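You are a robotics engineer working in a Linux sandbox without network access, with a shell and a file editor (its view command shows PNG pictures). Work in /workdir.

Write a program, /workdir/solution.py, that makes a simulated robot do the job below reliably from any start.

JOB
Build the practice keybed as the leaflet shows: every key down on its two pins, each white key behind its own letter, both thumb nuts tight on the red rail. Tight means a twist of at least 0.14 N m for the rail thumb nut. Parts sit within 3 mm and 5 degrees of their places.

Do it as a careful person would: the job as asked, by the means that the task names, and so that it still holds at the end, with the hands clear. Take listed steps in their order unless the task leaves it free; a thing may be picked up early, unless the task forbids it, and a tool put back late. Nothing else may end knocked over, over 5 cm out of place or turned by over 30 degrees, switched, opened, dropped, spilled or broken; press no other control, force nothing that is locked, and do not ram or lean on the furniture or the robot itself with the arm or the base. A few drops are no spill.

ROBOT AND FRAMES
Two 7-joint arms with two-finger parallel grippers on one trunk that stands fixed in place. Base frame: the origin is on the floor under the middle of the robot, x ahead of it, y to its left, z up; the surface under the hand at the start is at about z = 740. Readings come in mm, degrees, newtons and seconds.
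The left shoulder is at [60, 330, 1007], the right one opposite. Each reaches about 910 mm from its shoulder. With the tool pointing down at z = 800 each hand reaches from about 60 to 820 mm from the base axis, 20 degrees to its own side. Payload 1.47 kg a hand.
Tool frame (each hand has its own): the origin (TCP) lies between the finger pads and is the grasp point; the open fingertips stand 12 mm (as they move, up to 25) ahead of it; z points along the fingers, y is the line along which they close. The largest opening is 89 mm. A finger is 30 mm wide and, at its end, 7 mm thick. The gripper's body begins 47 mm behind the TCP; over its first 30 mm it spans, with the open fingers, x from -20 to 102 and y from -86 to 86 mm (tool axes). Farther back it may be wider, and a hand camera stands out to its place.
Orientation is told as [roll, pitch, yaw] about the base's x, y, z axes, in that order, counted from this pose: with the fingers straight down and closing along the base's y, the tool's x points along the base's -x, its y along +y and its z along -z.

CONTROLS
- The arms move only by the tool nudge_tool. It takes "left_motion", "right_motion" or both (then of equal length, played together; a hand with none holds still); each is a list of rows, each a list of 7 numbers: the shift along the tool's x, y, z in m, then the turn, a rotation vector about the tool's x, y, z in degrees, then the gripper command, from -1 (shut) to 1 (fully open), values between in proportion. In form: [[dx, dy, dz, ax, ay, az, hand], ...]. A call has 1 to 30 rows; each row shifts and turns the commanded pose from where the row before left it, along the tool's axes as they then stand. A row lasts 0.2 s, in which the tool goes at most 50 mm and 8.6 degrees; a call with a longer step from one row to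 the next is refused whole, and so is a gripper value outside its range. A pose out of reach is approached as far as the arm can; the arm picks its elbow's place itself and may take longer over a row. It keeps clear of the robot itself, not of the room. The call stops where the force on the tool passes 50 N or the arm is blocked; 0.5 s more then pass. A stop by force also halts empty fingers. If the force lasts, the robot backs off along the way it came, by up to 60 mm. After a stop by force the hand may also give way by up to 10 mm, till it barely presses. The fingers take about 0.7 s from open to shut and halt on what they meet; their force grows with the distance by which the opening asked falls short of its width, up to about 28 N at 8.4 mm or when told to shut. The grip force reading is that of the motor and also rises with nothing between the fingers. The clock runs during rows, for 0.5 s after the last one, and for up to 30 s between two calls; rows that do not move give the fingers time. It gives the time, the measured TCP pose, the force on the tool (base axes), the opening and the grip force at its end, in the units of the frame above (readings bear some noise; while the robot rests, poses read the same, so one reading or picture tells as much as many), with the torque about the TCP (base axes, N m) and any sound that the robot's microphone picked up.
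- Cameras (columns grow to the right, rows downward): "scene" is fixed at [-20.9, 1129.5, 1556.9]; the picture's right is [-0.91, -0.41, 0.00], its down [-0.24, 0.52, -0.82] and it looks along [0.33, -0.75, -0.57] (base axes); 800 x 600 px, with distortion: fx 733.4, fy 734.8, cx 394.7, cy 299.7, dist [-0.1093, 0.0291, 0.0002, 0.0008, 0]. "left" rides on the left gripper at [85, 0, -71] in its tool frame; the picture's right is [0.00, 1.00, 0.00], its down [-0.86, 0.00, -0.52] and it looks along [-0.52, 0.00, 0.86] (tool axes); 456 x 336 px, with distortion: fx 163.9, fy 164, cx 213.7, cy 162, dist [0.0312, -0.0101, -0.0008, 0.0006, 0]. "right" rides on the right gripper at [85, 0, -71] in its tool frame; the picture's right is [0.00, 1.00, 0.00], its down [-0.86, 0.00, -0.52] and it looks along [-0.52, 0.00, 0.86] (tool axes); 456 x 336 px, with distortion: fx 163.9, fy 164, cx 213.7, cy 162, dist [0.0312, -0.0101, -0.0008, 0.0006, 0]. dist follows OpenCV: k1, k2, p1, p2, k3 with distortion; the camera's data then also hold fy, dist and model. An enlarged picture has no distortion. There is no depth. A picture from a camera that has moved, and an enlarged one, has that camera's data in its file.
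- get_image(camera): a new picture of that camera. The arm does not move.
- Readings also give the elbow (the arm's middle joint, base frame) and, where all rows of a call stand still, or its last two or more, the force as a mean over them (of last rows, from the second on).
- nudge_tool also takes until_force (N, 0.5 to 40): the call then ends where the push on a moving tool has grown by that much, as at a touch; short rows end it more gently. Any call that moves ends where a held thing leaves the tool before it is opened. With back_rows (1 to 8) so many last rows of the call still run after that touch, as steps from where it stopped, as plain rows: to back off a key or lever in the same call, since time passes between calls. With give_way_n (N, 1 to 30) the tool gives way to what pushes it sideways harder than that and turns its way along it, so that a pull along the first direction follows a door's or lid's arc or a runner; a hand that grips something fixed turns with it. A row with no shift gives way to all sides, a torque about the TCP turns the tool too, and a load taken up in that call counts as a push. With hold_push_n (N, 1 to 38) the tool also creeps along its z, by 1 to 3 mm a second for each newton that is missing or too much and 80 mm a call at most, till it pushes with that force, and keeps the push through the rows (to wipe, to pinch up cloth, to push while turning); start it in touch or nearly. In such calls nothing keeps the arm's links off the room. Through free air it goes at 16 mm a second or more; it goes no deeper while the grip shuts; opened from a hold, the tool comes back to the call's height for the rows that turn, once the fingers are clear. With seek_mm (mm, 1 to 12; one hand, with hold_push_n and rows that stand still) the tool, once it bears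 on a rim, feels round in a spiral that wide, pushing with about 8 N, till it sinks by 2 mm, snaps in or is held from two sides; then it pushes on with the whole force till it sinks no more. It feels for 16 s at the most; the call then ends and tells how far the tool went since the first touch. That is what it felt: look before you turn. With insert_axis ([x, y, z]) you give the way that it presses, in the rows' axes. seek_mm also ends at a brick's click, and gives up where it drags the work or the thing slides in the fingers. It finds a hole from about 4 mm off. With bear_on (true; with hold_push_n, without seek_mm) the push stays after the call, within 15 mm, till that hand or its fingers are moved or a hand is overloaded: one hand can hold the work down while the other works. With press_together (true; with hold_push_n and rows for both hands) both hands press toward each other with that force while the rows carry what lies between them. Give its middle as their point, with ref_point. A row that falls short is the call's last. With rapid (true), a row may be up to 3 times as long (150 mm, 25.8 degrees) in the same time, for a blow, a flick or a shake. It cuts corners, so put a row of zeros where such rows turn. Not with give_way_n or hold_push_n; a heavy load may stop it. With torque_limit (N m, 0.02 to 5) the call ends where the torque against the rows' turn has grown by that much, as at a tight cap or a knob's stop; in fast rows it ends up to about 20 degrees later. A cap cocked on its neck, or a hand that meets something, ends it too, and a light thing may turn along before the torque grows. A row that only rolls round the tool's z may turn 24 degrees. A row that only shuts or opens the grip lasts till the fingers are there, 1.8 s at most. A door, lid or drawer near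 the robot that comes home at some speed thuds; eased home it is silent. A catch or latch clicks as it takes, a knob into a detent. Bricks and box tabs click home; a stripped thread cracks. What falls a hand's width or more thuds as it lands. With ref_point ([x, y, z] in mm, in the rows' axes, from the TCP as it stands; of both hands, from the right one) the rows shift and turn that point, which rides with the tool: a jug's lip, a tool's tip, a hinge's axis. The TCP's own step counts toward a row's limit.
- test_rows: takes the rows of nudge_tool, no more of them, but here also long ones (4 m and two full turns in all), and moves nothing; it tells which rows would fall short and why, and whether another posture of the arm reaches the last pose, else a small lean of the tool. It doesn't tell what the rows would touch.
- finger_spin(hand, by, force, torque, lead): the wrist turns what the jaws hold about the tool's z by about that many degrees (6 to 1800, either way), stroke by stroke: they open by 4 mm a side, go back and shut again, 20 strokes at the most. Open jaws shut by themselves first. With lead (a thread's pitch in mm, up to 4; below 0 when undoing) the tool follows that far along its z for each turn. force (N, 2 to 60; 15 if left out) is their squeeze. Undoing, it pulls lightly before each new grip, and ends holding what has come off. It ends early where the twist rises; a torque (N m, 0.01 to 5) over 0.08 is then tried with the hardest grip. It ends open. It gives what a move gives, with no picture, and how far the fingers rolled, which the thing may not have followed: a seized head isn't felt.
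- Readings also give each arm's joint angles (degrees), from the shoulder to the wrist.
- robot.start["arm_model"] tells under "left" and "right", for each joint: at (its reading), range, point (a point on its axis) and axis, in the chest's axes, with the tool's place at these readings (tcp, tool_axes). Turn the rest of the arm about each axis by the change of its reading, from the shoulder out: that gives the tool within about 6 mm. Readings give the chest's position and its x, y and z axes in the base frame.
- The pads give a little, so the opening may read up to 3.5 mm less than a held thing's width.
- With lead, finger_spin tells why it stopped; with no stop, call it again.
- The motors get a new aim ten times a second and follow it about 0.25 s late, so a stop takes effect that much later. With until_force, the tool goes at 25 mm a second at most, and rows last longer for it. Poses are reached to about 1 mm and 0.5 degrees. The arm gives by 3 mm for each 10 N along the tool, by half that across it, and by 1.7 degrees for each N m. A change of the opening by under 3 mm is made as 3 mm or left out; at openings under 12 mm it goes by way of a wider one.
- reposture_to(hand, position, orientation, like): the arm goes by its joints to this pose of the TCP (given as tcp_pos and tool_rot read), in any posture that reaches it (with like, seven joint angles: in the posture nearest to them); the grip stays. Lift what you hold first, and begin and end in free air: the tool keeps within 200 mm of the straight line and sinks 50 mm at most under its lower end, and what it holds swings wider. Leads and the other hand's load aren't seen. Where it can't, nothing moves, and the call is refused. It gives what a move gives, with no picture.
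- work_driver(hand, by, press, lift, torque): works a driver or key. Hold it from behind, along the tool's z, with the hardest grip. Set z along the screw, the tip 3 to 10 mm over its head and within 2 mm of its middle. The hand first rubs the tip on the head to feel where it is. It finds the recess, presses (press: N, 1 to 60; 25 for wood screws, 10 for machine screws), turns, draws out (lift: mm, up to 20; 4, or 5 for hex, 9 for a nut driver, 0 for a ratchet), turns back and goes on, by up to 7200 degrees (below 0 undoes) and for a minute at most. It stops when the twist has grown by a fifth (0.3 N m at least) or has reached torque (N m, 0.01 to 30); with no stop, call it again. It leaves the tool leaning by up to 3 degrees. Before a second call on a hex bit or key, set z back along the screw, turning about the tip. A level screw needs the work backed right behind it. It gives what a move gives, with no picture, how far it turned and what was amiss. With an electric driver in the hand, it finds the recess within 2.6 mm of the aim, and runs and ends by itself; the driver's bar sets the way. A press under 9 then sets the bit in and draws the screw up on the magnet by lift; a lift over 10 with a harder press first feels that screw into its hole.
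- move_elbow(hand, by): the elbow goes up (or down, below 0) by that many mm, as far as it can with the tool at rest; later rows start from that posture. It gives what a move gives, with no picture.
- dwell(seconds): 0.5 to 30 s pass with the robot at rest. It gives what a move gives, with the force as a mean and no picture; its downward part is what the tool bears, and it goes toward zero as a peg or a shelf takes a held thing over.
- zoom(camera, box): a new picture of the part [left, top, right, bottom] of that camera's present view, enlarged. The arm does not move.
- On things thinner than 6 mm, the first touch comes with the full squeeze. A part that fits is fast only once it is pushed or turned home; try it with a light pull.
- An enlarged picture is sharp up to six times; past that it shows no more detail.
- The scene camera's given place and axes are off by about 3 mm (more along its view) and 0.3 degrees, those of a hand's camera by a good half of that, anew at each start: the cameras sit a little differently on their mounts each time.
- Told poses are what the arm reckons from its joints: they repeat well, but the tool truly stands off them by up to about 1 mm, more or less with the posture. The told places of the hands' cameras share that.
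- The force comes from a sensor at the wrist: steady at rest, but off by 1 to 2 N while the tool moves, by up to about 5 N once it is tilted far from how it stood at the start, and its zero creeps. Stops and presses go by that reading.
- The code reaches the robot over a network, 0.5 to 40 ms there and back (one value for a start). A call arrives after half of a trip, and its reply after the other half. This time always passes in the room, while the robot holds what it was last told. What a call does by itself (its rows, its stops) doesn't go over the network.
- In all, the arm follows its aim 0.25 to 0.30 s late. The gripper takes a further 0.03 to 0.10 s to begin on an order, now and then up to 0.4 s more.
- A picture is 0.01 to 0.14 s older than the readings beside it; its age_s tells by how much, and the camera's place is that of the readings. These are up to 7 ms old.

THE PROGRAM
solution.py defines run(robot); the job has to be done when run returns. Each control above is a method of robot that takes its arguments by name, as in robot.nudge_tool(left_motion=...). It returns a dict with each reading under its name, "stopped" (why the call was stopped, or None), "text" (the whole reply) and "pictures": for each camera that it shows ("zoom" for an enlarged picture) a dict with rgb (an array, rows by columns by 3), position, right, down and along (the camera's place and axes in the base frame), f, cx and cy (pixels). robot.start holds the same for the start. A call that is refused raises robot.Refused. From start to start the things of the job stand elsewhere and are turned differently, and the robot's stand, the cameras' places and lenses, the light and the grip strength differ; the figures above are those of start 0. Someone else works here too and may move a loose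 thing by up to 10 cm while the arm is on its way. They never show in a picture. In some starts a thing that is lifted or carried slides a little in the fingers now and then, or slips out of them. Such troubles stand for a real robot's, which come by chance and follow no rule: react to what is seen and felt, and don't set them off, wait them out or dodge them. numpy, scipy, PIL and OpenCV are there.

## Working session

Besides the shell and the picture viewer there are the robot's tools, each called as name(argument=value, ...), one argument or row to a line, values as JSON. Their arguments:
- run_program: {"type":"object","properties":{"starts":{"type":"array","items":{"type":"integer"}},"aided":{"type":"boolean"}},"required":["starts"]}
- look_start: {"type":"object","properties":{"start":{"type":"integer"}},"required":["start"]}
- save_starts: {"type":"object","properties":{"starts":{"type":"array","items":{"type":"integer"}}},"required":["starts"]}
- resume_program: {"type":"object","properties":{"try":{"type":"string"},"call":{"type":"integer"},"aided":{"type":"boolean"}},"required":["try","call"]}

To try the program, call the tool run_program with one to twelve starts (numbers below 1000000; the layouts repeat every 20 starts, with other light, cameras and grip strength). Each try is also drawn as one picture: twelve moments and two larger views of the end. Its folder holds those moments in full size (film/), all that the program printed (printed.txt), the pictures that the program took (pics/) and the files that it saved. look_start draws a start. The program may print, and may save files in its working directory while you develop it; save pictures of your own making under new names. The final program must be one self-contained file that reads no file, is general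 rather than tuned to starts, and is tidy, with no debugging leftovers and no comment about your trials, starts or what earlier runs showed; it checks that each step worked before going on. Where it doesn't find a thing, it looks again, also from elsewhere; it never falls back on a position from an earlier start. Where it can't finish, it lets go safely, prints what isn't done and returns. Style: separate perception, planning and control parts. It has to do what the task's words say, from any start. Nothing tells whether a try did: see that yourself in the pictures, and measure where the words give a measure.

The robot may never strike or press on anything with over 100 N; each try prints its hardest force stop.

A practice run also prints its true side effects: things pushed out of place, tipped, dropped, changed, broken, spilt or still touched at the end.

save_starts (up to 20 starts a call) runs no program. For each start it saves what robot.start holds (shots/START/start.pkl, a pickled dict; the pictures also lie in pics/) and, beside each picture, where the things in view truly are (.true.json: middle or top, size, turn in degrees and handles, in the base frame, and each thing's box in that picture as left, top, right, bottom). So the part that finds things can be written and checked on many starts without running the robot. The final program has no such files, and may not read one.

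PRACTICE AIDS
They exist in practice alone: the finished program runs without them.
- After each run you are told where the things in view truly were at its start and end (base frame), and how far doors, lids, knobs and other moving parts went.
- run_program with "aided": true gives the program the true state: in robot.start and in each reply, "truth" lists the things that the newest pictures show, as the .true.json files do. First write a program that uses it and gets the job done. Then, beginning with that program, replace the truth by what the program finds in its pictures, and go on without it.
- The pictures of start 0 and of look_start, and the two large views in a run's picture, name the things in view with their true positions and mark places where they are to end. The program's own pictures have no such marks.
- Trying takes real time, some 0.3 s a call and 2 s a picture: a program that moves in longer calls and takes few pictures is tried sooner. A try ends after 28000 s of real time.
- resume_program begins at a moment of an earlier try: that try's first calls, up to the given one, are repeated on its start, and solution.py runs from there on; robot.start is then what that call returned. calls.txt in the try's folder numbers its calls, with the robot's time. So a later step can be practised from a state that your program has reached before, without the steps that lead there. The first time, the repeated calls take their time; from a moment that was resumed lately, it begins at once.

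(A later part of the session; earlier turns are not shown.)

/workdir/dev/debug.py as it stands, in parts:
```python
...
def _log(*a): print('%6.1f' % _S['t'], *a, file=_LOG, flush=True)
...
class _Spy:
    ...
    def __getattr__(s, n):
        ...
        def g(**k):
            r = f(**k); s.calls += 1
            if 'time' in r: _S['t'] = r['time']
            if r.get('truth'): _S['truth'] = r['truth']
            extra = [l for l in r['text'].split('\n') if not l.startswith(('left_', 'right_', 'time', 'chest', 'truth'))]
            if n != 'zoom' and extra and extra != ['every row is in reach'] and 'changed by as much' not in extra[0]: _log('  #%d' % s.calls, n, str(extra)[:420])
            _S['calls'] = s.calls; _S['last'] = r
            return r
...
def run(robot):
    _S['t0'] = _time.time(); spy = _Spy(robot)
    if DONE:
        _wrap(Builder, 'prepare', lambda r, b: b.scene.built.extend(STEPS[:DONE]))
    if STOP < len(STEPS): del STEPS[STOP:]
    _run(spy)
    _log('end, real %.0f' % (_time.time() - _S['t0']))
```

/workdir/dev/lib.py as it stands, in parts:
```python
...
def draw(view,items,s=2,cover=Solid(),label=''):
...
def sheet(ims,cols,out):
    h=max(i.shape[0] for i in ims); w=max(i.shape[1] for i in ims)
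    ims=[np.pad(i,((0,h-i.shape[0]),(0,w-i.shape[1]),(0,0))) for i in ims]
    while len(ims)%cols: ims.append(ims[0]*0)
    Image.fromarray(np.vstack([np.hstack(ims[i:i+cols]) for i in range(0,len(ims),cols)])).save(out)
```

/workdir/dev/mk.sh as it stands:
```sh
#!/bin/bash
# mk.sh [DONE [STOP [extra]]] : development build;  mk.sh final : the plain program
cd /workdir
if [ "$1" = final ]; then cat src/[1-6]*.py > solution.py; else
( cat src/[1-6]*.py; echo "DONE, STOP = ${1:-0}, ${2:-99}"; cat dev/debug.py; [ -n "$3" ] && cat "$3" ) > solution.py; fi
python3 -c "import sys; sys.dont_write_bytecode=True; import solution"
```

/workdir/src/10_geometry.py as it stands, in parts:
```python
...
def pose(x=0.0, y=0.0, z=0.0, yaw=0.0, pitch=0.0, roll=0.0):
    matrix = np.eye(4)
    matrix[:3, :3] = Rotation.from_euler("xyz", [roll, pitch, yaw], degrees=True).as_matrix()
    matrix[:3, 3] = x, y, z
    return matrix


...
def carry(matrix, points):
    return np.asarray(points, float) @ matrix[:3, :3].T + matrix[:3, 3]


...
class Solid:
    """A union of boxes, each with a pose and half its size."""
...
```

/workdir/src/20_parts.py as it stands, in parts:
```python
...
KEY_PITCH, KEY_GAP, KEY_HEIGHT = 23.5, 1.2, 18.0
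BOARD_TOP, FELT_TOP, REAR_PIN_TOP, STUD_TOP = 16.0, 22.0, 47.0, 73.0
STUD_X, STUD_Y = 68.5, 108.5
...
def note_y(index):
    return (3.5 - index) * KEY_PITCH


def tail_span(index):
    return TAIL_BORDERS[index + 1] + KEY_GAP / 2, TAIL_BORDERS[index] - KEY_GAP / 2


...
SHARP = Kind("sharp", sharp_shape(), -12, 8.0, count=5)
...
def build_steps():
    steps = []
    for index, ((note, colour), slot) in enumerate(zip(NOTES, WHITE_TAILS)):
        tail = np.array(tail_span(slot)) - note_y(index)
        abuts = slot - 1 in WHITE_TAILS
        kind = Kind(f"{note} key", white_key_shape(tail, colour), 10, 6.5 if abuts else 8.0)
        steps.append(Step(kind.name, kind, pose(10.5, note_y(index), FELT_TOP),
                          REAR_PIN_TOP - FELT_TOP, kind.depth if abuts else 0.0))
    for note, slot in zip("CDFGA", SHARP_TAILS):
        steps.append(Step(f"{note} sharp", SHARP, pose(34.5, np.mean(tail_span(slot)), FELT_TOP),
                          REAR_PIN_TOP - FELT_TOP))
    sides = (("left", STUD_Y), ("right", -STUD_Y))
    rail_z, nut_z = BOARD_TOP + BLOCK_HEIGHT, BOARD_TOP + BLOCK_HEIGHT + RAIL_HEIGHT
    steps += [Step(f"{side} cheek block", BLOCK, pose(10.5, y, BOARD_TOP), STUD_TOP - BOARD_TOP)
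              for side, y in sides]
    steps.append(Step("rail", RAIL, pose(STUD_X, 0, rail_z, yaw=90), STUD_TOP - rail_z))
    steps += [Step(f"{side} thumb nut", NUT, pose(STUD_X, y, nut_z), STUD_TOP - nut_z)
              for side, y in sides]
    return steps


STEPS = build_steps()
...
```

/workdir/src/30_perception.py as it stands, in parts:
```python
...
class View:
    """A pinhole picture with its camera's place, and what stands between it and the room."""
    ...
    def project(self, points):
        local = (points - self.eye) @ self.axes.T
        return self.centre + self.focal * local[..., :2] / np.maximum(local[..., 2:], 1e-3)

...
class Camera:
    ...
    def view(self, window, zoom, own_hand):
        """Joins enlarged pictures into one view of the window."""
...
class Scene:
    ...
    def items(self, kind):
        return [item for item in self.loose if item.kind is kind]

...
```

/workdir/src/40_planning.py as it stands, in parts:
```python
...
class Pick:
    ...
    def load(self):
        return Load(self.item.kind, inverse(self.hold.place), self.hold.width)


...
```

```bash
cd /workdir; ls runs/009_start0/pics | wc -l; ls runs/009_start0/pics | head -12; python3 - <<'E'
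p='/workdir/dev/debug.py'; s=open(p).read()
s=s.replace("r = f(**k); s.calls += 1","t = _time.time(); r = f(**k); s.calls += n != 'test_rows'; c = _S.setdefault('T', {}).setdefault(n, [0, 0]); c[0] += 1; c[1] += round(_time.time() - t, 2)")
s=s.replace("'chest', 'truth'))]","'chest', 'truth', 'left joints', 'right joints'))]")
s=s.replace("_log('end, real %.0f' % (_time.time() - _S['t0']))","_log('end, real %.0f' % (_time.time() - _S['t0']), {k: (n, round(t)) for k, (n, t) in _S['T'].items()})")
s=s.replace("if n != 'zoom' and extra","if n != 'zoom' and extra")
open(p,'w').write(s)
p='/workdir/src/20_parts.py'; s=open(p).read()
s=s.replace("BOARD_TOP, FELT_TOP, REAR_PIN_TOP, STUD_TOP = 16.0, 22.0, 47.0, 73.0","BOARD_TOP, FELT_TOP, KEY_SEAT, REAR_PIN_TOP, STUD_TOP = 16.0, 22.0, 23.0, 47.0, 73.0")
s=s.replace("pose(10.5, note_y(index), FELT_TOP)","pose(10.5, note_y(index), KEY_SEAT)").replace("np.mean(tail_span(slot)), FELT_TOP)","np.mean(tail_span(slot)), KEY_SEAT)").replace("REAR_PIN_TOP - FELT_TOP","REAR_PIN_TOP - KEY_SEAT")
open(p,'w').write(s)
E
tail -5 runs/009_start0/calls.txt; grep -c test_rows runs/009_start0/calls.txt; sed -n 1,8p runs/009_start0/calls.txt
```

```text
98
000_left.json
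000_left.png
000_right.json
000_right.png
000_scene.json
000_scene.png
002_zoom.json
002_zoom.png
004_zoom.json
004_zoom.png
008_zoom.json
008_zoom.png
109 129.7 s nudge_tool
110 130.9 s nudge_tool
111 130.9 s zoom
112 131.0 s zoom
113 135.4 s nudge_tool
4
1 0.8 s nudge_tool
2 0.9 s zoom
3 1.9 s nudge_tool
4 1.9 s zoom
5 4.3 s nudge_tool
6 5.5 s nudge_tool
7 5.5 s zoom
8 5.6 s zoom
```

View /workdir/runs/009_start0/film.png

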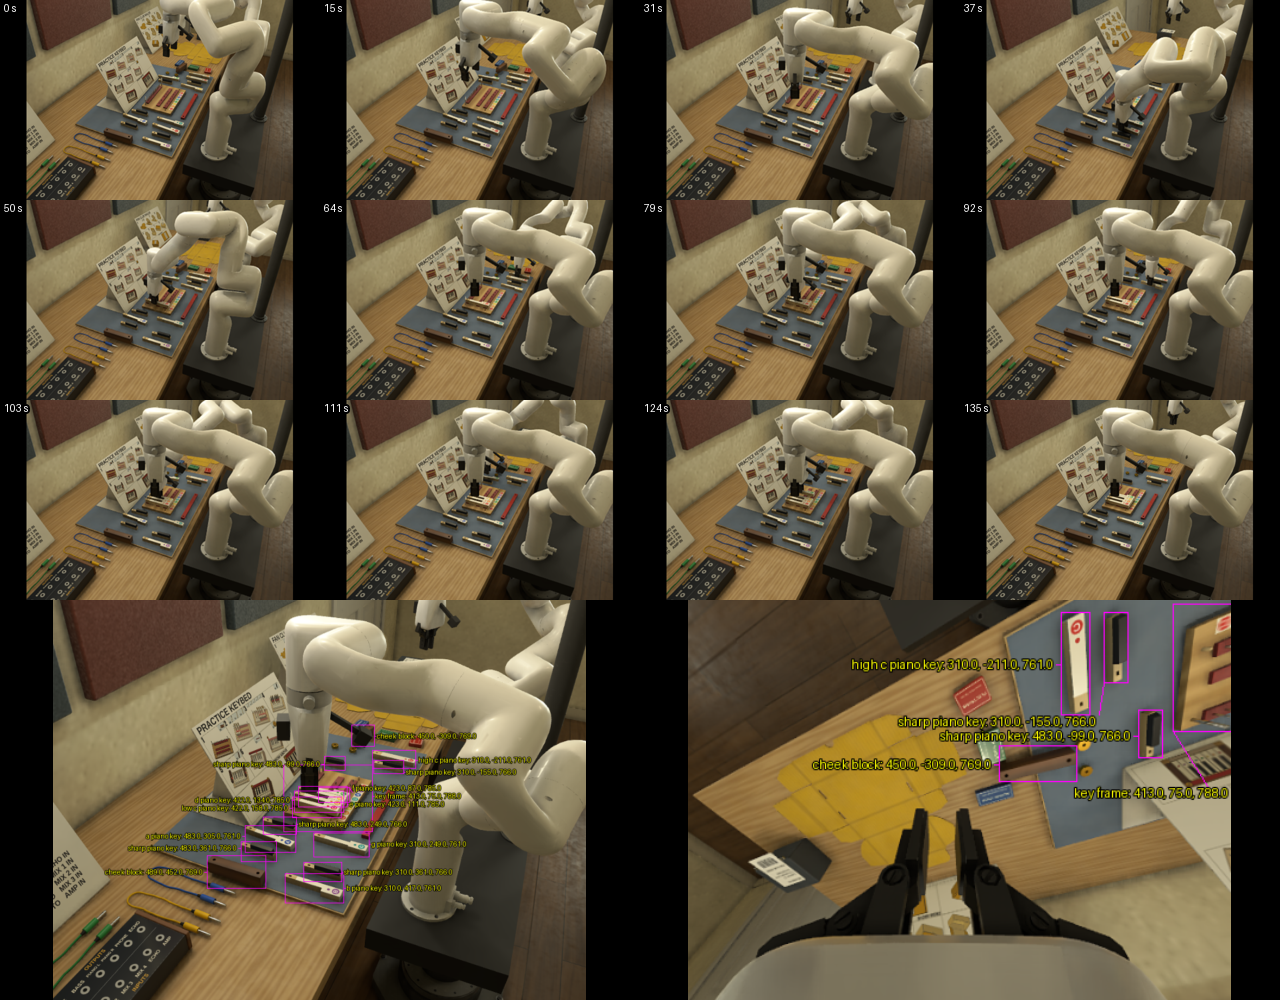

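```bash
cd /workdir; sed -i "s/s.calls += n != 'test_rows'/s.calls += 1/" dev/debug.py; dev/mk.sh 0 16
```

```text
(no output)
```

run_program(
  starts=[0,21],
  aided=true,
)

```text
start 0: the program ran to its end; ended at 968 s after 907 calls; force stops 0; side effects: kb sharp1 is still touched; picture: runs/010_start0/film.png
truly, at the start (base frame, mm): key frame middle [413.0, 75.0, 788.0], turned -90.0 degrees; low c piano key middle [310.0, 305.0, 761.0], turned -94.0 degrees; d piano key middle [310.0, -267.0, 761.0], turned -89.0 degrees; e piano key middle [310.0, -99.0, 761.0], turned -93.0 degrees; f piano key middle [483.0, -155.0, 761.0], turned -86.0 degrees; g piano key middle [310.0, 249.0, 761.0], turned -90.0 degrees; a piano key middle [483.0, 305.0, 761.0], turned -94.0 degrees; b piano key middle [310.0, 417.0, 761.0], turned -89.0 degrees; high c piano key middle [310.0, -211.0, 761.0], turned -91.0 degrees; sharp piano key middle [483.0, 249.0, 766.0], turned -89.0 degrees; sharp piano key middle [310.0, 361.0, 766.0], turned -88.0 degrees; sharp piano key middle [483.0, 361.0, 766.0], turned -91.0 degrees; sharp piano key middle [310.0, -155.0, 766.0], turned -90.0 degrees; sharp piano key middle [483.0, -99.0, 766.0], turned -89.0 degrees; cheek block middle [489.0, 452.0, 769.0], turned 92.0 degrees; cheek block middle [450.0, -309.0, 769.0], turned -3.0 degrees
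truly, at the end (base frame, mm): key frame middle [416.0, 75.0, 788.0], turned -91.0 degrees; low c piano key middle [427.0, 157.0, 785.0], turned -91.0 degrees; d piano key middle [426.0, 134.0, 785.0], turned -91.0 degrees; e piano key middle [426.0, 110.0, 785.0], turned -91.0 degrees; f piano key middle [426.0, 87.0, 785.0], turned -91.0 degrees; g piano key middle [426.0, 64.0, 785.0], turned -91.0 degrees; a piano key middle [426.0, 40.0, 785.0], turned -91.0 degrees; b piano key middle [425.0, 17.0, 785.0], turned -91.0 degrees; high c piano key middle [425.0, -7.0, 785.0], turned -91.0 degrees; sharp piano key middle [450.0, 148.0, 790.0], turned -91.0 degrees; sharp piano key middle [308.0, 455.0, 1050.0], turned -65.0 degrees; sharp piano key middle [450.0, 119.0, 790.0], turned -91.0 degrees; sharp piano key middle [310.0, -155.0, 766.0], turned -90.0 degrees; sharp piano key middle [450.0, 78.0, 790.0], turned -90.0 degrees; cheek block middle [489.0, 452.0, 769.0], turned 92.0 degrees; cheek block middle [450.0, -309.0, 769.0], turned -3.0 degrees
C sharp: the C sharp does not go over its pins
C sharp: the C sharp does not go over its pins
C sharp: the C sharp does not go over its pins
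C sharp: the C sharp does not go over its pins
C sharp: the C sharp does not go over its pins
F sharp: the F sharp does not go over its pins
F sharp: the F sharp is not down on its seat
F sharp: the part slipped out of the fingers
F sharp: the F sharp does not go over its pins
F sharp: the F sharp does not go over its pins
F sharp: the F sharp does not go over its pins
F sharp: the F sharp does not go over its pins
F sharp: the F sharp does not go over its pins
Stopped: the F sharp could not be fitted
Not done: F sharp, G sharp, A sharp, left cheek block, right cheek block, rail

start 21: the program ran to its end; ended at 945 s after 836 calls; force stops 0; side effects: kb sharp0 is still touched; picture: runs/010_start21/film.png
truly, at the start (base frame, mm): key frame middle [515.0, 78.0, 788.0], turned -90.0 degrees; low c piano key middle [410.0, 307.0, 761.0], turned -94.0 degrees; d piano key middle [415.0, -265.0, 761.0], turned -89.0 degrees; e piano key middle [413.0, -97.0, 761.0], turned -93.0 degrees; f piano key middle [587.0, -151.0, 761.0], turned -86.0 degrees; g piano key middle [410.0, 251.0, 761.0], turned -90.0 degrees; a piano key middle [583.0, 309.0, 761.0], turned -94.0 degrees; b piano key middle [409.0, 419.0, 761.0], turned -89.0 degrees; high c piano key middle [414.0, -209.0, 761.0], turned -91.0 degrees; sharp piano key middle [583.0, 253.0, 766.0], turned -89.0 degrees; sharp piano key middle [409.0, 363.0, 766.0], turned -88.0 degrees; sharp piano key middle [582.0, 365.0, 766.0], turned -91.0 degrees; sharp piano key middle [414.0, -153.0, 766.0], turned -90.0 degrees; sharp piano key middle [586.0, -95.0, 766.0], turned -89.0 degrees; cheek block middle [582.0, 421.0, 769.0], turned -90.0 degrees; cheek block middle [671.0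, -263.0, 769.0], turned 107.0 degrees
truly, at the end (base frame, mm): key frame middle [516.0, 78.0, 788.0], turned -89.0 degrees; low c piano key middle [525.0, 161.0, 785.0], turned -89.0 degrees; d piano key middle [526.0, 137.0, 785.0], turned -89.0 degrees; e piano key middle [526.0, 113.0, 785.0], turned -89.0 degrees; f piano key middle [527.0, 90.0, 785.0], turned -90.0 degrees; g piano key middle [526.0, 67.0, 785.0], turned -90.0 degrees; a piano key middle [527.0, 43.0, 785.0], turned -89.0 degrees; b piano key middle [527.0, 19.0, 785.0], turned -89.0 degrees; high c piano key middle [528.0, -4.0, 785.0], turned -89.0 degrees; sharp piano key middle [311.0, 456.0, 1047.0], turned -65.0 degrees; sharp piano key middle [550.0, 123.0, 790.0], turned -89.0 degrees; sharp piano key middle [550.0, 151.0, 790.0], turned -89.0 degrees; sharp piano key middle [551.0, 55.0, 790.0], turned -89.0 degrees; sharp piano key middle [551.0, 82.0, 790.0], turned -89.0 degrees; cheek block middle [582.0, 421.0, 769.0], turned -90.0 degrees; cheek block middle [671.0, -263.0, 769.0], turned 107.0 degrees
C sharp: the fingers did not close on the sharp
C sharp: the C sharp does not go over its pins
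D sharp: the D sharp is not down on its seat
D sharp: the D sharp does not go over its pins
G sharp: the G sharp is not down on its seat
G sharp: the G sharp does not go over its pins
G sharp: the G sharp does not go over its pins
A sharp: the sharp is no longer where it was
A sharp: the A sharp does not go over its pins
A sharp: the A sharp does not go over its pins
A sharp: the A sharp is not down on its seat
A sharp: the A sharp does not go over its pins
A sharp: the A sharp does not go over its pins
A sharp: the A sharp does not go over its pins
A sharp: the A sharp does not go over its pins
Stopped: the A sharp could not be fitted
Not done: A sharp, left cheek block, right cheek block, rail
```

```bash
cd /workdir; grep -n "==\|end" runs/010_start0/log.txt | head -12; tail -1 runs/010_start0/log.txt;  awk '/== C sharp/{n++} n==1' runs/010_start0/log.txt | head -50; grep -h "seated" runs/010_*/log.txt
```

```text
9:  24.0 == low C key  (call 26, real 59)
21:  55.3 == D key  (call 48, real 110)
33:  84.5 == E key  (call 70, real 169)
45: 109.0 == F key  (call 91, real 213)
57: 133.1 == G key  (call 112, real 259)
71: 158.9 == A key  (call 136, real 309)
83: 187.8 == B key  (call 158, real 363)
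95: 213.7 == high C key  (call 179, real 415)
107: 238.0 == C sharp  (call 200, real 462)
136: 299.8 == C sharp  (call 252, real 596)
161: 347.1 == C sharp  (call 295, real 701)
186: 393.6 == C sharp  (call 338, real 787)
 967.8 end, real 2423 {'nudge_tool': (504, 1713), 'zoom': (365, 517), 'test_rows': (38, 25)}
 238.0 == C sharp  (call 200, real 462)
 238.0  pick left direct (472.0 247.9 798.4 | 0.2 0.4 0.7) open 29
 241.6  v40 item True 0.89 (483.9 248.2 751.9 | 0.7 0.9 1.3) from (483.7 248.2 752.6 | 0.2 0.4 0.7)
 244.8  probe left 0.0 (472.1 246.9 797.3 | 0.6 0.9 1.4) [0.2, 0.1, -0.2] #205
 245.9  grasp 12.4 of 11.1 [0.1, 0.1, -0.1] #206
 249.7  v41 held 0.64 (447.6 146.9 836.4 | -0.1 1.3 0.1) diff (-0.2 0.1 2.0 | 0.2 0.9 -0.0)
 249.7  v41 frame True (414.3 74.0 752.3 | -0.2 -0.2 0.1) q0.93 s0.71
 253.1  v42 held 0.62 (447.7 148.0 802.4 | -0.2 1.9 0.1) diff (-1.5 -0.1 -1.9 | 0.0 2.1 0.0)
 253.1  v42 frame True (414.1 74.0 752.6 | -0.2 -0.2 0.1) q0.89 s0.60
 255.2  v43 held 0.62 (448.6 146.1 804.4 | -0.3 -0.0 0.1) diff (0.3 -0.1 -0.2 | -0.0 0.0 0.1)
 255.2  v43 frame True (414.3 74.2 752.7 | -0.2 -0.2 0.1) q0.89 s0.61
 259.7  probe left 12.3 (434.7 147.7 831.7 | -0.3 -3.3 0.1) [-1.2, -0.3, -0.2] #219
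 261.3  v44 held 0.58 (448.9 147.2 803.7 | -0.4 0.2 0.2) diff (-0.1 -0.3 -0.3 | -0.0 0.0 0.1)
 261.3  v44 frame True (414.4 74.0 752.4 | -0.1 -0.2 -0.1) q0.88 s0.61
 264.8  probe left 24.8 (435.5 147.2 844.9 | -0.3 -3.2 -0.3) [-0.6, 0.3, -0.3] #224
 266.0  v45 held 0.58 (449.0 146.0 804.8 | -0.2 -0.2 -0.3) diff (0.0 0.5 0.0 | -0.1 0.0 -0.0)
 266.0  v45 frame True (414.6 74.3 752.6 | -0.2 -0.2 -0.1) q0.88 s0.61
 267.9  v46 held 0.58 (448.8 146.7 804.7 | -0.2 -0.3 -0.2) diff (0.1 -0.5 0.2 | 0.0 -0.0 0.0)
 267.9  v46 frame True (414.7 74.1 752.6 | -0.1 -0.2 -0.1) q0.88 s0.61
 271.4  probe left 25.9 (435.9 147.5 845.6 | -0.3 -3.2 0.1) [-0.7, 0.1, -0.1] #232
 272.6  v47 held 0.60 (450.0 147.4 804.7 | -0.2 -0.3 0.3) diff (-0.3 0.0 -0.0 | -0.0 -0.0 0.0)
 272.6  v47 frame True (414.3 74.1 752.7 | -0.2 -0.2 -0.1) q0.89 s0.60
 274.6  v48 held 0.64 (449.1 147.1 804.6 | -0.3 -0.2 -0.2) diff (0.4 0.2 0.0 | -0.1 0.1 0.0)
 274.6  v48 frame True (414.6 74.3 752.6 | -0.2 -0.2 -0.1) q0.88 s0.61
 278.1  probe left 25.6 (435.6 147.2 845.3 | -0.3 -3.2 -0.4) [-0.4, 0.1, 0.0] #240
 279.3 MISHAP the C sharp does not go over its pins #241
 285.0  probe left 9.6 (470.7 247.3 803.3 | -0.0 -3.2 0.6) [0.0, 0.0, -0.2] #244
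 291.0  probe left 9.1 (297.0 248.1 802.9 | -0.1 -3.2 0.1) [-0.4, 0.6, 0.3] #247
 297.3  probe left 8.1 (470.6 304.8 801.9 | 0.0 -3.0 -4.3) [-0.2, 0.3, -0.1] #250
  55.3  v10 seated 1.00 (0.1 -0.1 0.0 | 0.0 0.3 -0.1) d0.4
  84.5  v14 seated 0.96 (-0.6 -0.2 0.2 | 0.0 0.3 -0.2) d0.9
 109.0  v18 seated 0.98 (-0.1 0.0 -0.0 | -0.0 0.0 -0.0) d0.1
 133.1  v22 seated 0.94 (0.6 0.1 -0.1 | -0.0 0.0 0.2) d0.7
 158.9  v27 seated 1.01 (0.2 -0.0 0.0 | -0.0 0.0 -0.2) d0.4
 187.8  v31 seated 1.00 (0.8 -0.3 -0.1 | 0.0 0.1 -0.2) d1.0
 213.7  v35 seated 1.00 (-0.1 -0.2 -0.2 | 0.0 -0.2 -0.2) d0.5
 238.0  v39 seated 0.99 (0.8 -0.4 -0.2 | 0.1 -0.0 -0.1) d1.0
 515.2  v86 seated 0.84 (0.4 0.3 -0.7 | 0.0 0.6 0.2) d1.4
 551.5  v93 seated 0.80 (0.1 0.1 -0.1 | -0.0 -0.3 -0.0) d0.3
 636.6  v105 seated 0.77 (-3.8 0.2 6.0 | 1.6 3.1 0.6) d9.5
  65.8  v12 seated 0.96 (-0.5 0.0 0.4 | -0.0 0.7 -0.2) d1.4
  96.5  v17 seated 0.98 (0.1 -0.7 0.3 | 0.1 -0.1 -0.1) d1.0
 120.1  v21 seated 1.00 (0.4 -0.5 -0.2 | 0.1 0.1 0.2) d0.8
 143.0  v25 seated 0.96 (0.5 -0.4 -0.1 | 0.1 0.2 0.1) d0.8
 170.1  v29 seated 0.98 (-0.6 -0.0 -0.0 | 0.0 0.2 0.1) d0.6
 193.7  v33 seated 0.98 (-0.6 -0.2 0.7 | 0.0 0.5 -0.3) d1.5
 221.3  v38 seated 0.98 (-1.0 -0.4 0.9 | 0.1 0.5 0.0) d1.9
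 248.5  v42 seated 0.97 (0.7 -0.1 -0.3 | 0.0 -0.2 -0.0) d0.9
 327.6  v55 seated 0.77 (0.2 -0.8 0.6 | 0.3 0.3 0.9) d1.8
 352.6  v59 seated 0.72 (-3.1 1.2 4.8 | 4.9 2.8 0.4) d8.2
 434.2  v76 seated 0.68 (0.0 -0.7 0.5 | 0.3 0.0 1.1) d1.8
 462.1  v80 seated 0.73 (0.8 -0.2 -0.1 | 0.0 0.8 -0.2) d1.3
 486.5  v84 seated 0.77 (-3.6 0.4 5.6 | 1.5 3.1 0.4) d9.0
 602.5  v104 seated 0.74 (0.2 0.1 -0.2 | -0.0 -0.2 0.3) d0.4
 763.2  v124 seated 0.81 (-4.8 0.2 6.4 | 2.3 3.2 0.6) d10.4
```

```bash
cd /workdir; cat >> dev/lib.py <<'E'
def load_view(run,n):
    im=cv2.imread('/workdir/runs/%s/v/%03d.png'%(run,n),cv2.IMREAD_UNCHANGED); m=pickle.load(open('/workdir/runs/%s/v/%03d.pkl'%(run,n),'rb'))
    v=View(im[...,2::-1],im[...,3]>0,m['eye'],m['axes'],m['focal'],m['centre'],Solid(*m['own']),m['cast']); v.valid=(im[...,3]>0).astype(np.uint8); return v
def P(s):
    a=[float(x) for x in s.strip('()').replace('|','').split()]; return pose(*a[:3],a[5],a[4],a[3])
def S(m): return '(%.1f %.1f %.1f | %.1f %.1f %.1f)' % (*m[:3, 3], *Rotation.from_matrix(m[:3, :3]).as_euler('xyz', degrees=True))
def crop(view,im,pts,s,pad=20):
    u=view.project(pts); a=np.maximum(0,(u.min(0)-pad)*s).astype(int); b=((u.max(0)+pad)*s).astype(int); return im[a[1]:b[1],a[0]:b[0]]
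E
cat > /tmp/g1.py <<'E'
exec(open('/workdir/dev/lib.py').read())
ims=[]
for n,p in((40,'483.9 248.2 751.9 | 0.7 0.9 1.3'),(41,'447.6 146.9 836.4 | -0.1 1.3 0.1'),(43,'448.6 146.1 804.4 | -0.3 -0.0 0.1'),(86,None)):
    v=load_view('010_start0',n); pl=P(p) if p else P('416 74.5 752.4 0 0 -0.8')@STEPS[8].seat
    pts=carry(pl,SHARP.points)
    ims+=[crop(v,draw(v,[],s=3.6),pts,3.6),crop(v,draw(v,[(SHARP.shape,pl,'')],s=3.6),pts,3.6)]
sheet(ims,8,'/tmp/a.png')
E
python3 /tmp/g1.py
```

```text
(no output)
```

View /tmp/a.png

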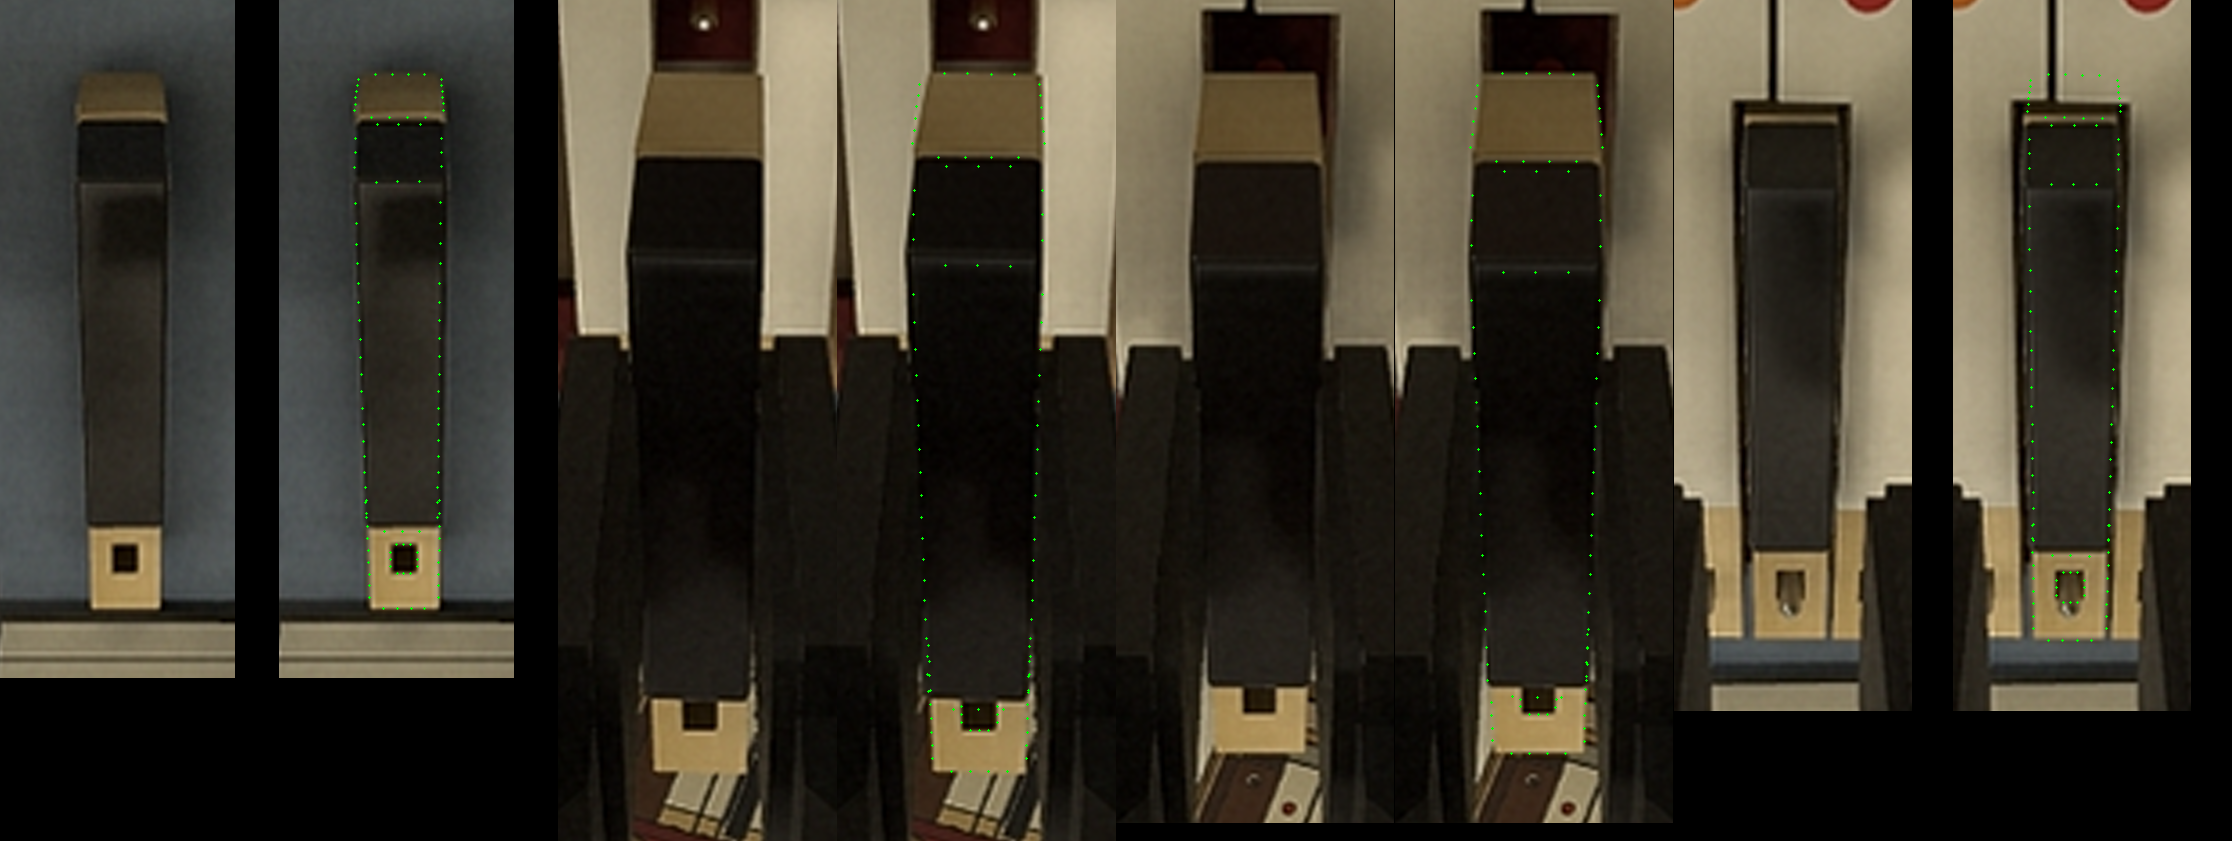

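```bash
cd /workdir; awk '/== C sharp/{n++} n>=1' runs/010_start21/log.txt | grep -v "frame\| pick\|parts" | cut -c1-150 | head -90
```

```text
 248.5 == C sharp  (call 216, real 464)
 255.8  v43 item True 0.89 (579.9 251.6 757.0 | -0.0 4.3 1.9) from (578.2 244.7 762.7 | 3.6 -3.2 -0.6)
 259.3  probe left 0.0 (571.2 251.3 803.9 | 0.1 4.1 2.1) [-0.2, 0.2, -0.1] #222
 261.6 MISHAP the fingers did not close on the sharp #224
 261.6 == C sharp  (call 224, real 478)
 264.3  v44 item True 0.96 (582.9 364.1 751.1 | 0.3 0.3 -0.5) from (581.3 363.3 751.1 | 0.1 0.1 -0.7)
 267.4  probe left 0.0 (570.8 363.8 797.1 | 0.3 0.0 -0.6) [-0.2, -0.1, -0.2] #229
 268.3  grasp 12.4 of 11.1 [-0.2, 0.1, -0.2] #230
 272.5  v45 held 0.67 (550.4 150.4 833.6 | -0.4 1.4 0.4) diff (0.6 -0.2 0.1 | 0.0 1.6 0.0)
 275.6  v46 held 0.67 (548.4 151.5 804.4 | -0.1 0.5 0.9) diff (-0.7 0.0 0.7 | 0.0 0.4 0.1)
 277.5  v47 held 0.68 (548.5 150.7 803.8 | -0.1 0.9 0.5) diff (-0.7 -0.1 0.5 | -0.0 0.4 0.1)
 279.4  v48 held 0.67 (549.2 151.2 804.0 | -0.4 0.6 0.4) diff (-0.5 0.1 0.1 | -0.0 0.1 -0.0)
 282.5  probe left 27.0 (537.8 151.0 843.7 | -0.3 -2.6 0.3) [-0.3, -0.4, 0.3] #246
 283.7  v49 held 0.66 (549.7 151.0 803.3 | -0.3 -0.1 0.4) diff (-0.0 -0.2 0.1 | -0.0 0.0 -0.0)
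 286.9  probe left 27.4 (537.2 150.6 844.5 | -0.4 -1.9 0.3) [-0.7, 0.3, 0.7] #251
 288.1  v50 held 0.63 (549.5 150.6 802.7 | -0.5 0.7 0.4) diff (-0.1 0.3 -0.0 | -0.1 0.0 0.0)
 291.5  probe left 25.3 (536.1 150.9 842.4 | 0.0 -2.1 0.3) [-1.2, 0.0, 0.5] #256
 292.6  v51 held 0.66 (550.4 151.3 804.1 | -0.2 0.3 0.5) diff (0.6 -0.0 0.4 | -0.0 -0.1 -0.0)
 295.7  probe left 26.4 (536.8 152.0 843.9 | 0.0 -2.1 0.3) [-1.0, 0.0, 0.1] #261
 296.8 MISHAP the C sharp does not go over its pins #262
 302.8  probe left 7.4 (396.4 250.0 798.8 | 0.0 -2.5 0.3) [-0.4, -0.3, 0.0] #265
 305.3 == C sharp  (call 267, real 567)
 307.4  v52 item True 0.96 (410.6 249.8 751.9 | 0.4 0.6 0.2) from (409.5 250.0 755.6 | -0.2 -0.0 0.5)
 310.5  probe left 0.0 (399.4 249.2 797.6 | 0.5 0.4 0.3) [-0.4, -0.2, -0.1] #272
 311.6  grasp 12.4 of 11.1 [-0.2, -0.2, -0.2] #273
 315.6  v53 held 0.67 (549.0 150.0 834.5 | -0.1 1.1 0.2) diff (-0.1 -0.1 0.0 | -0.0 0.5 -0.1)
 318.7  v54 held 0.71 (548.8 150.9 804.1 | 0.1 0.3 0.7) diff (-0.3 0.1 -0.1 | -0.0 0.1 0.2)
 324.0  probe left 3.0 (537.6 150.9 821.4 | -0.3 0.4 0.6) [-0.8, 0.0, 0.2] #283
 327.6  v55 seated 0.77 (0.2 -0.8 0.6 | 0.3 0.3 0.9) d1.8
 327.6 == D sharp  (call 288, real 618)
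 331.2  v56 item True 0.93 (410.5 362.7 750.6 | 0.5 0.1 2.4) from (409.2 361.7 751.0 | 0.2 0.0 2.4)
 334.5  probe left 0.0 (398.2 360.9 795.2 | 0.5 -0.1 2.6) [-0.4, -0.1, 0.0] #293
 335.4  grasp 12.4 of 11.1 [-0.2, -0.1, -0.2] #294
 339.7  v57 held 0.67 (549.0 122.5 836.0 | -0.2 1.5 0.6) diff (-0.9 0.2 1.9 | -0.1 1.1 0.1)
 343.0  v58 held 0.68 (549.2 122.2 803.9 | -0.2 0.4 0.4) diff (-0.3 -0.4 0.2 | 0.0 0.1 0.0)
 348.5  probe left 2.2 (537.9 122.7 819.4 | -0.1 -0.7 0.4) [-0.6, -0.5, 0.1] #304
 352.6  v59 seated 0.72 (-3.1 1.2 4.8 | 4.9 2.8 0.4) d8.2
 352.6 MISHAP the D sharp is not down on its seat #309
 352.6 == D sharp  (call 309, real 672)
 354.8  v60 item True 0.75 (546.6 124.3 779.3 | 4.6 3.1 -0.1) from (546.4 123.8 779.3 | 4.8 3.0 0.9)
 358.2  probe left 0.0 (536.8 121.0 825.5 | 4.8 2.8 0.0) [-0.4, -0.2, -0.3] #314
 359.4  grasp 12.4 of 11.1 [-0.2, -0.1, -0.2] #315
 362.5  v61 held 0.65 (550.2 122.0 832.8 | -0.6 1.3 0.3) diff (0.3 -0.1 -1.6 | -0.1 1.0 0.2)
 365.7  v62 held 0.67 (549.0 122.6 803.8 | 0.0 0.4 0.3) diff (0.1 -0.3 -0.4 | 0.0 0.4 -0.1)
 368.8  probe left 27.2 (536.8 122.1 848.3 | -0.3 -0.7 0.8) [-0.5, -0.3, 0.0] #325
 370.0  v63 held 0.70 (549.5 122.4 803.5 | -0.5 0.2 0.9) diff (0.4 -0.0 -0.3 | -0.1 -0.5 0.1)
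 373.4  probe left 26.2 (536.1 122.8 847.5 | 0.1 -0.9 0.2) [-0.3, -0.1, -0.4] #330
 374.5  v64 held 0.67 (551.2 123.4 804.6 | -0.0 -0.7 0.3) diff (0.6 0.2 0.4 | 0.0 -0.6 -0.1)
 376.5  v65 held 0.70 (549.5 122.3 803.4 | -0.3 0.3 0.3) diff (-0.4 0.1 0.2 | -0.1 0.0 0.1)
 379.9  probe left 27.3 (536.8 122.5 848.2 | -0.1 0.0 0.2) [-0.7, 0.0, 0.3] #338
 381.1  v66 held 0.70 (549.5 122.5 804.0 | -0.4 0.3 0.4) diff (-0.0 -0.2 0.1 | -0.1 -0.0 0.0)
 384.2  probe left 27.2 (537.0 122.6 848.0 | 0.6 0.2 0.7) [-0.6, -0.2, 0.0] #343
 385.4 MISHAP the D sharp does not go over its pins #344
 391.4  probe left 8.7 (397.2 250.1 803.8 | 0.2 -0.4 0.2) [-0.2, 0.1, 0.7] #347
 393.9 == D sharp  (call 349, real 752)
 396.0  v67 item True 0.93 (412.0 250.2 752.4 | 0.3 0.7 -0.0) from (410.5 250.0 756.5 | -0.1 -0.1 0.4)
 399.0  probe left 0.0 (400.9 250.0 797.9 | 0.5 0.7 0.2) [-0.3, -0.1, -0.1] #354
 399.9  grasp 12.4 of 11.1 [-0.1, -0.1, 0.1] #355
 404.1  v68 held 0.69 (549.3 121.7 834.8 | -0.3 1.3 0.2) diff (-0.2 -0.1 0.1 | -0.0 1.3 0.1)
 406.9  v69 held 0.68 (548.8 122.0 803.8 | -0.1 0.5 0.5) diff (-0.5 -0.4 0.6 | 0.0 0.2 -0.0)
 411.9  probe left 4.6 (536.5 122.5 823.0 | -0.1 -1.3 0.5) [-1.3, -0.2, 0.4] #365
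 413.6  v70 held 0.63 (549.9 124.0 803.7 | -0.2 0.6 0.5) diff (-0.7 0.4 0.2 | -0.1 0.3 -0.1)
 415.6  v71 held 0.67 (549.9 122.2 803.6 | -0.2 0.7 0.5) diff (-0.0 -0.2 -0.0 | -0.1 0.2 0.0)
 418.8  probe left 25.6 (537.6 122.6 843.6 | 0.1 -2.0 0.0) [-0.9, 0.1, -0.2] #373
 420.0  v72 held 0.68 (550.6 121.9 804.4 | -0.2 0.0 0.0) diff (0.1 0.1 0.5 | -0.1 -0.0 0.1)
 421.9  v73 held 0.69 (551.6 123.2 801.5 | -0.2 -1.6 0.0) diff (1.1 -0.4 -1.8 | -0.0 -1.7 -0.0)
 423.7  v74 held 0.72 (549.2 122.0 804.4 | -0.0 0.4 0.8) diff (-0.2 -0.1 -0.1 | -0.0 0.0 -0.0)
 425.5  v75 held 0.70 (550.1 123.0 802.9 | -0.0 0.4 0.2) diff (0.1 0.4 -0.0 | -0.0 0.0 -0.1)
 430.6  probe left 3.3 (537.7 122.8 822.3 | 0.2 0.1 0.2) [-0.7, -0.1, 0.3] #387
 434.2  v76 seated 0.68 (0.0 -0.7 0.5 | 0.3 0.0 1.1) d1.8
 434.2 == F sharp  (call 392, real 832)
 434.2   #393 test_rows ['left hand would fall short: row 1, 2, 3, 4, 5 (row 1: joint 1 at its end (1 is at the shoulder); short by 39.0 mm and 0.0 de
 441.9  v77 item True 0.85 (587.2 -95.6 751.2 | -0.5 -0.1 1.2) from (587.9 -96.9 751.4 | -0.1 0.1 1.5)
 444.9  probe left 0.0 (576.4 -95.3 797.4 | -0.9 0.0 1.2) [-0.1, -0.3, -0.9] #399
 446.0  grasp 12.4 of 11.1 [0.1, -0.1, -0.3] #400
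 449.9  v78 held 0.66 (548.8 82.2 833.6 | 0.5 0.0 0.3) diff (-1.0 0.4 -0.5 | 0.1 -0.1 -0.3)
 452.9  v79 held 0.59 (550.2 81.1 803.8 | -0.2 0.6 0.2) diff (0.3 -0.1 0.2 | 0.1 0.6 -0.1)
 458.3  probe left 0.0 (539.1 81.4 821.2 | -0.2 -0.4 0.6) [-1.4, 0.2, 2.4] #410
 462.1  v80 seated 0.73 (0.8 -0.2 -0.1 | 0.0 0.8 -0.2) d1.3
 462.1 == G sharp  (call 415, real 874)
 465.8  v81 item True 0.97 (414.6 -153.2 750.7 | 0.2 -0.3 0.4) from (415.6 -153.4 750.9 | -0.2 0.1 -0.0)
 468.8  probe left 0.0 (402.0 -153.5 796.0 | 0.4 -0.4 0.1) [0.4, -0.7, -0.4] #420
 470.0  grasp 12.4 of 11.1 [-0.5, -0.7, -0.1] #421
 474.3  v82 held 0.67 (549.7 55.2 833.0 | -0.1 0.7 0.3) diff (0.4 -0.1 0.2 | 0.0 0.7 -0.1)
 477.5  v83 held 0.61 (549.8 53.8 803.7 | -0.1 -0.1 0.2) diff (0.3 -0.4 0.2 | 0.0 0.0 -0.0)
 482.9  probe left 0.0 (538.2 55.0 820.2 | -0.1 -0.8 0.4) [-0.1, -1.0, 1.5] #431
 486.5  v84 seated 0.77 (-3.6 0.4 5.6 | 1.5 3.1 0.4) d9.0
 486.5 MISHAP the G sharp is not down on its seat #436
 486.5 == G sharp  (call 436, real 912)
 488.6  v85 item True 0.78 (546.9 54.6 780.5 | 1.6 3.0 0.7) from (546.9 54.8 780.4 | 1.5 2.9 0.6)
```

```bash
cd /workdir; cat > /tmp/g1.py <<'E'
exec(open('/workdir/dev/lib.py').read())
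ims=[]
for n in range(41,49):
    v=load_view('010_start0',n); ims.append(draw(v,[],s=2.4,label=str(n))[330:900,440:660])
sheet(ims,8,'/tmp/a.png')
E
python3 /tmp/g1.py; grep -n "slip\|nudge" runs/010_start0/log.txt | cut -c1-330
```

```text
316: 644.3   #560 nudge_tool ['stopped in row 3 (left hand): the held thing left the tool; the commanded pose is now the measured one']
317: 644.3 MISHAP the part slipped out of the fingers #560
534: 967.8 end, real 2423 {'nudge_tool': (504, 1713), 'zoom': (365, 517), 'test_rows': (38, 25)}
```

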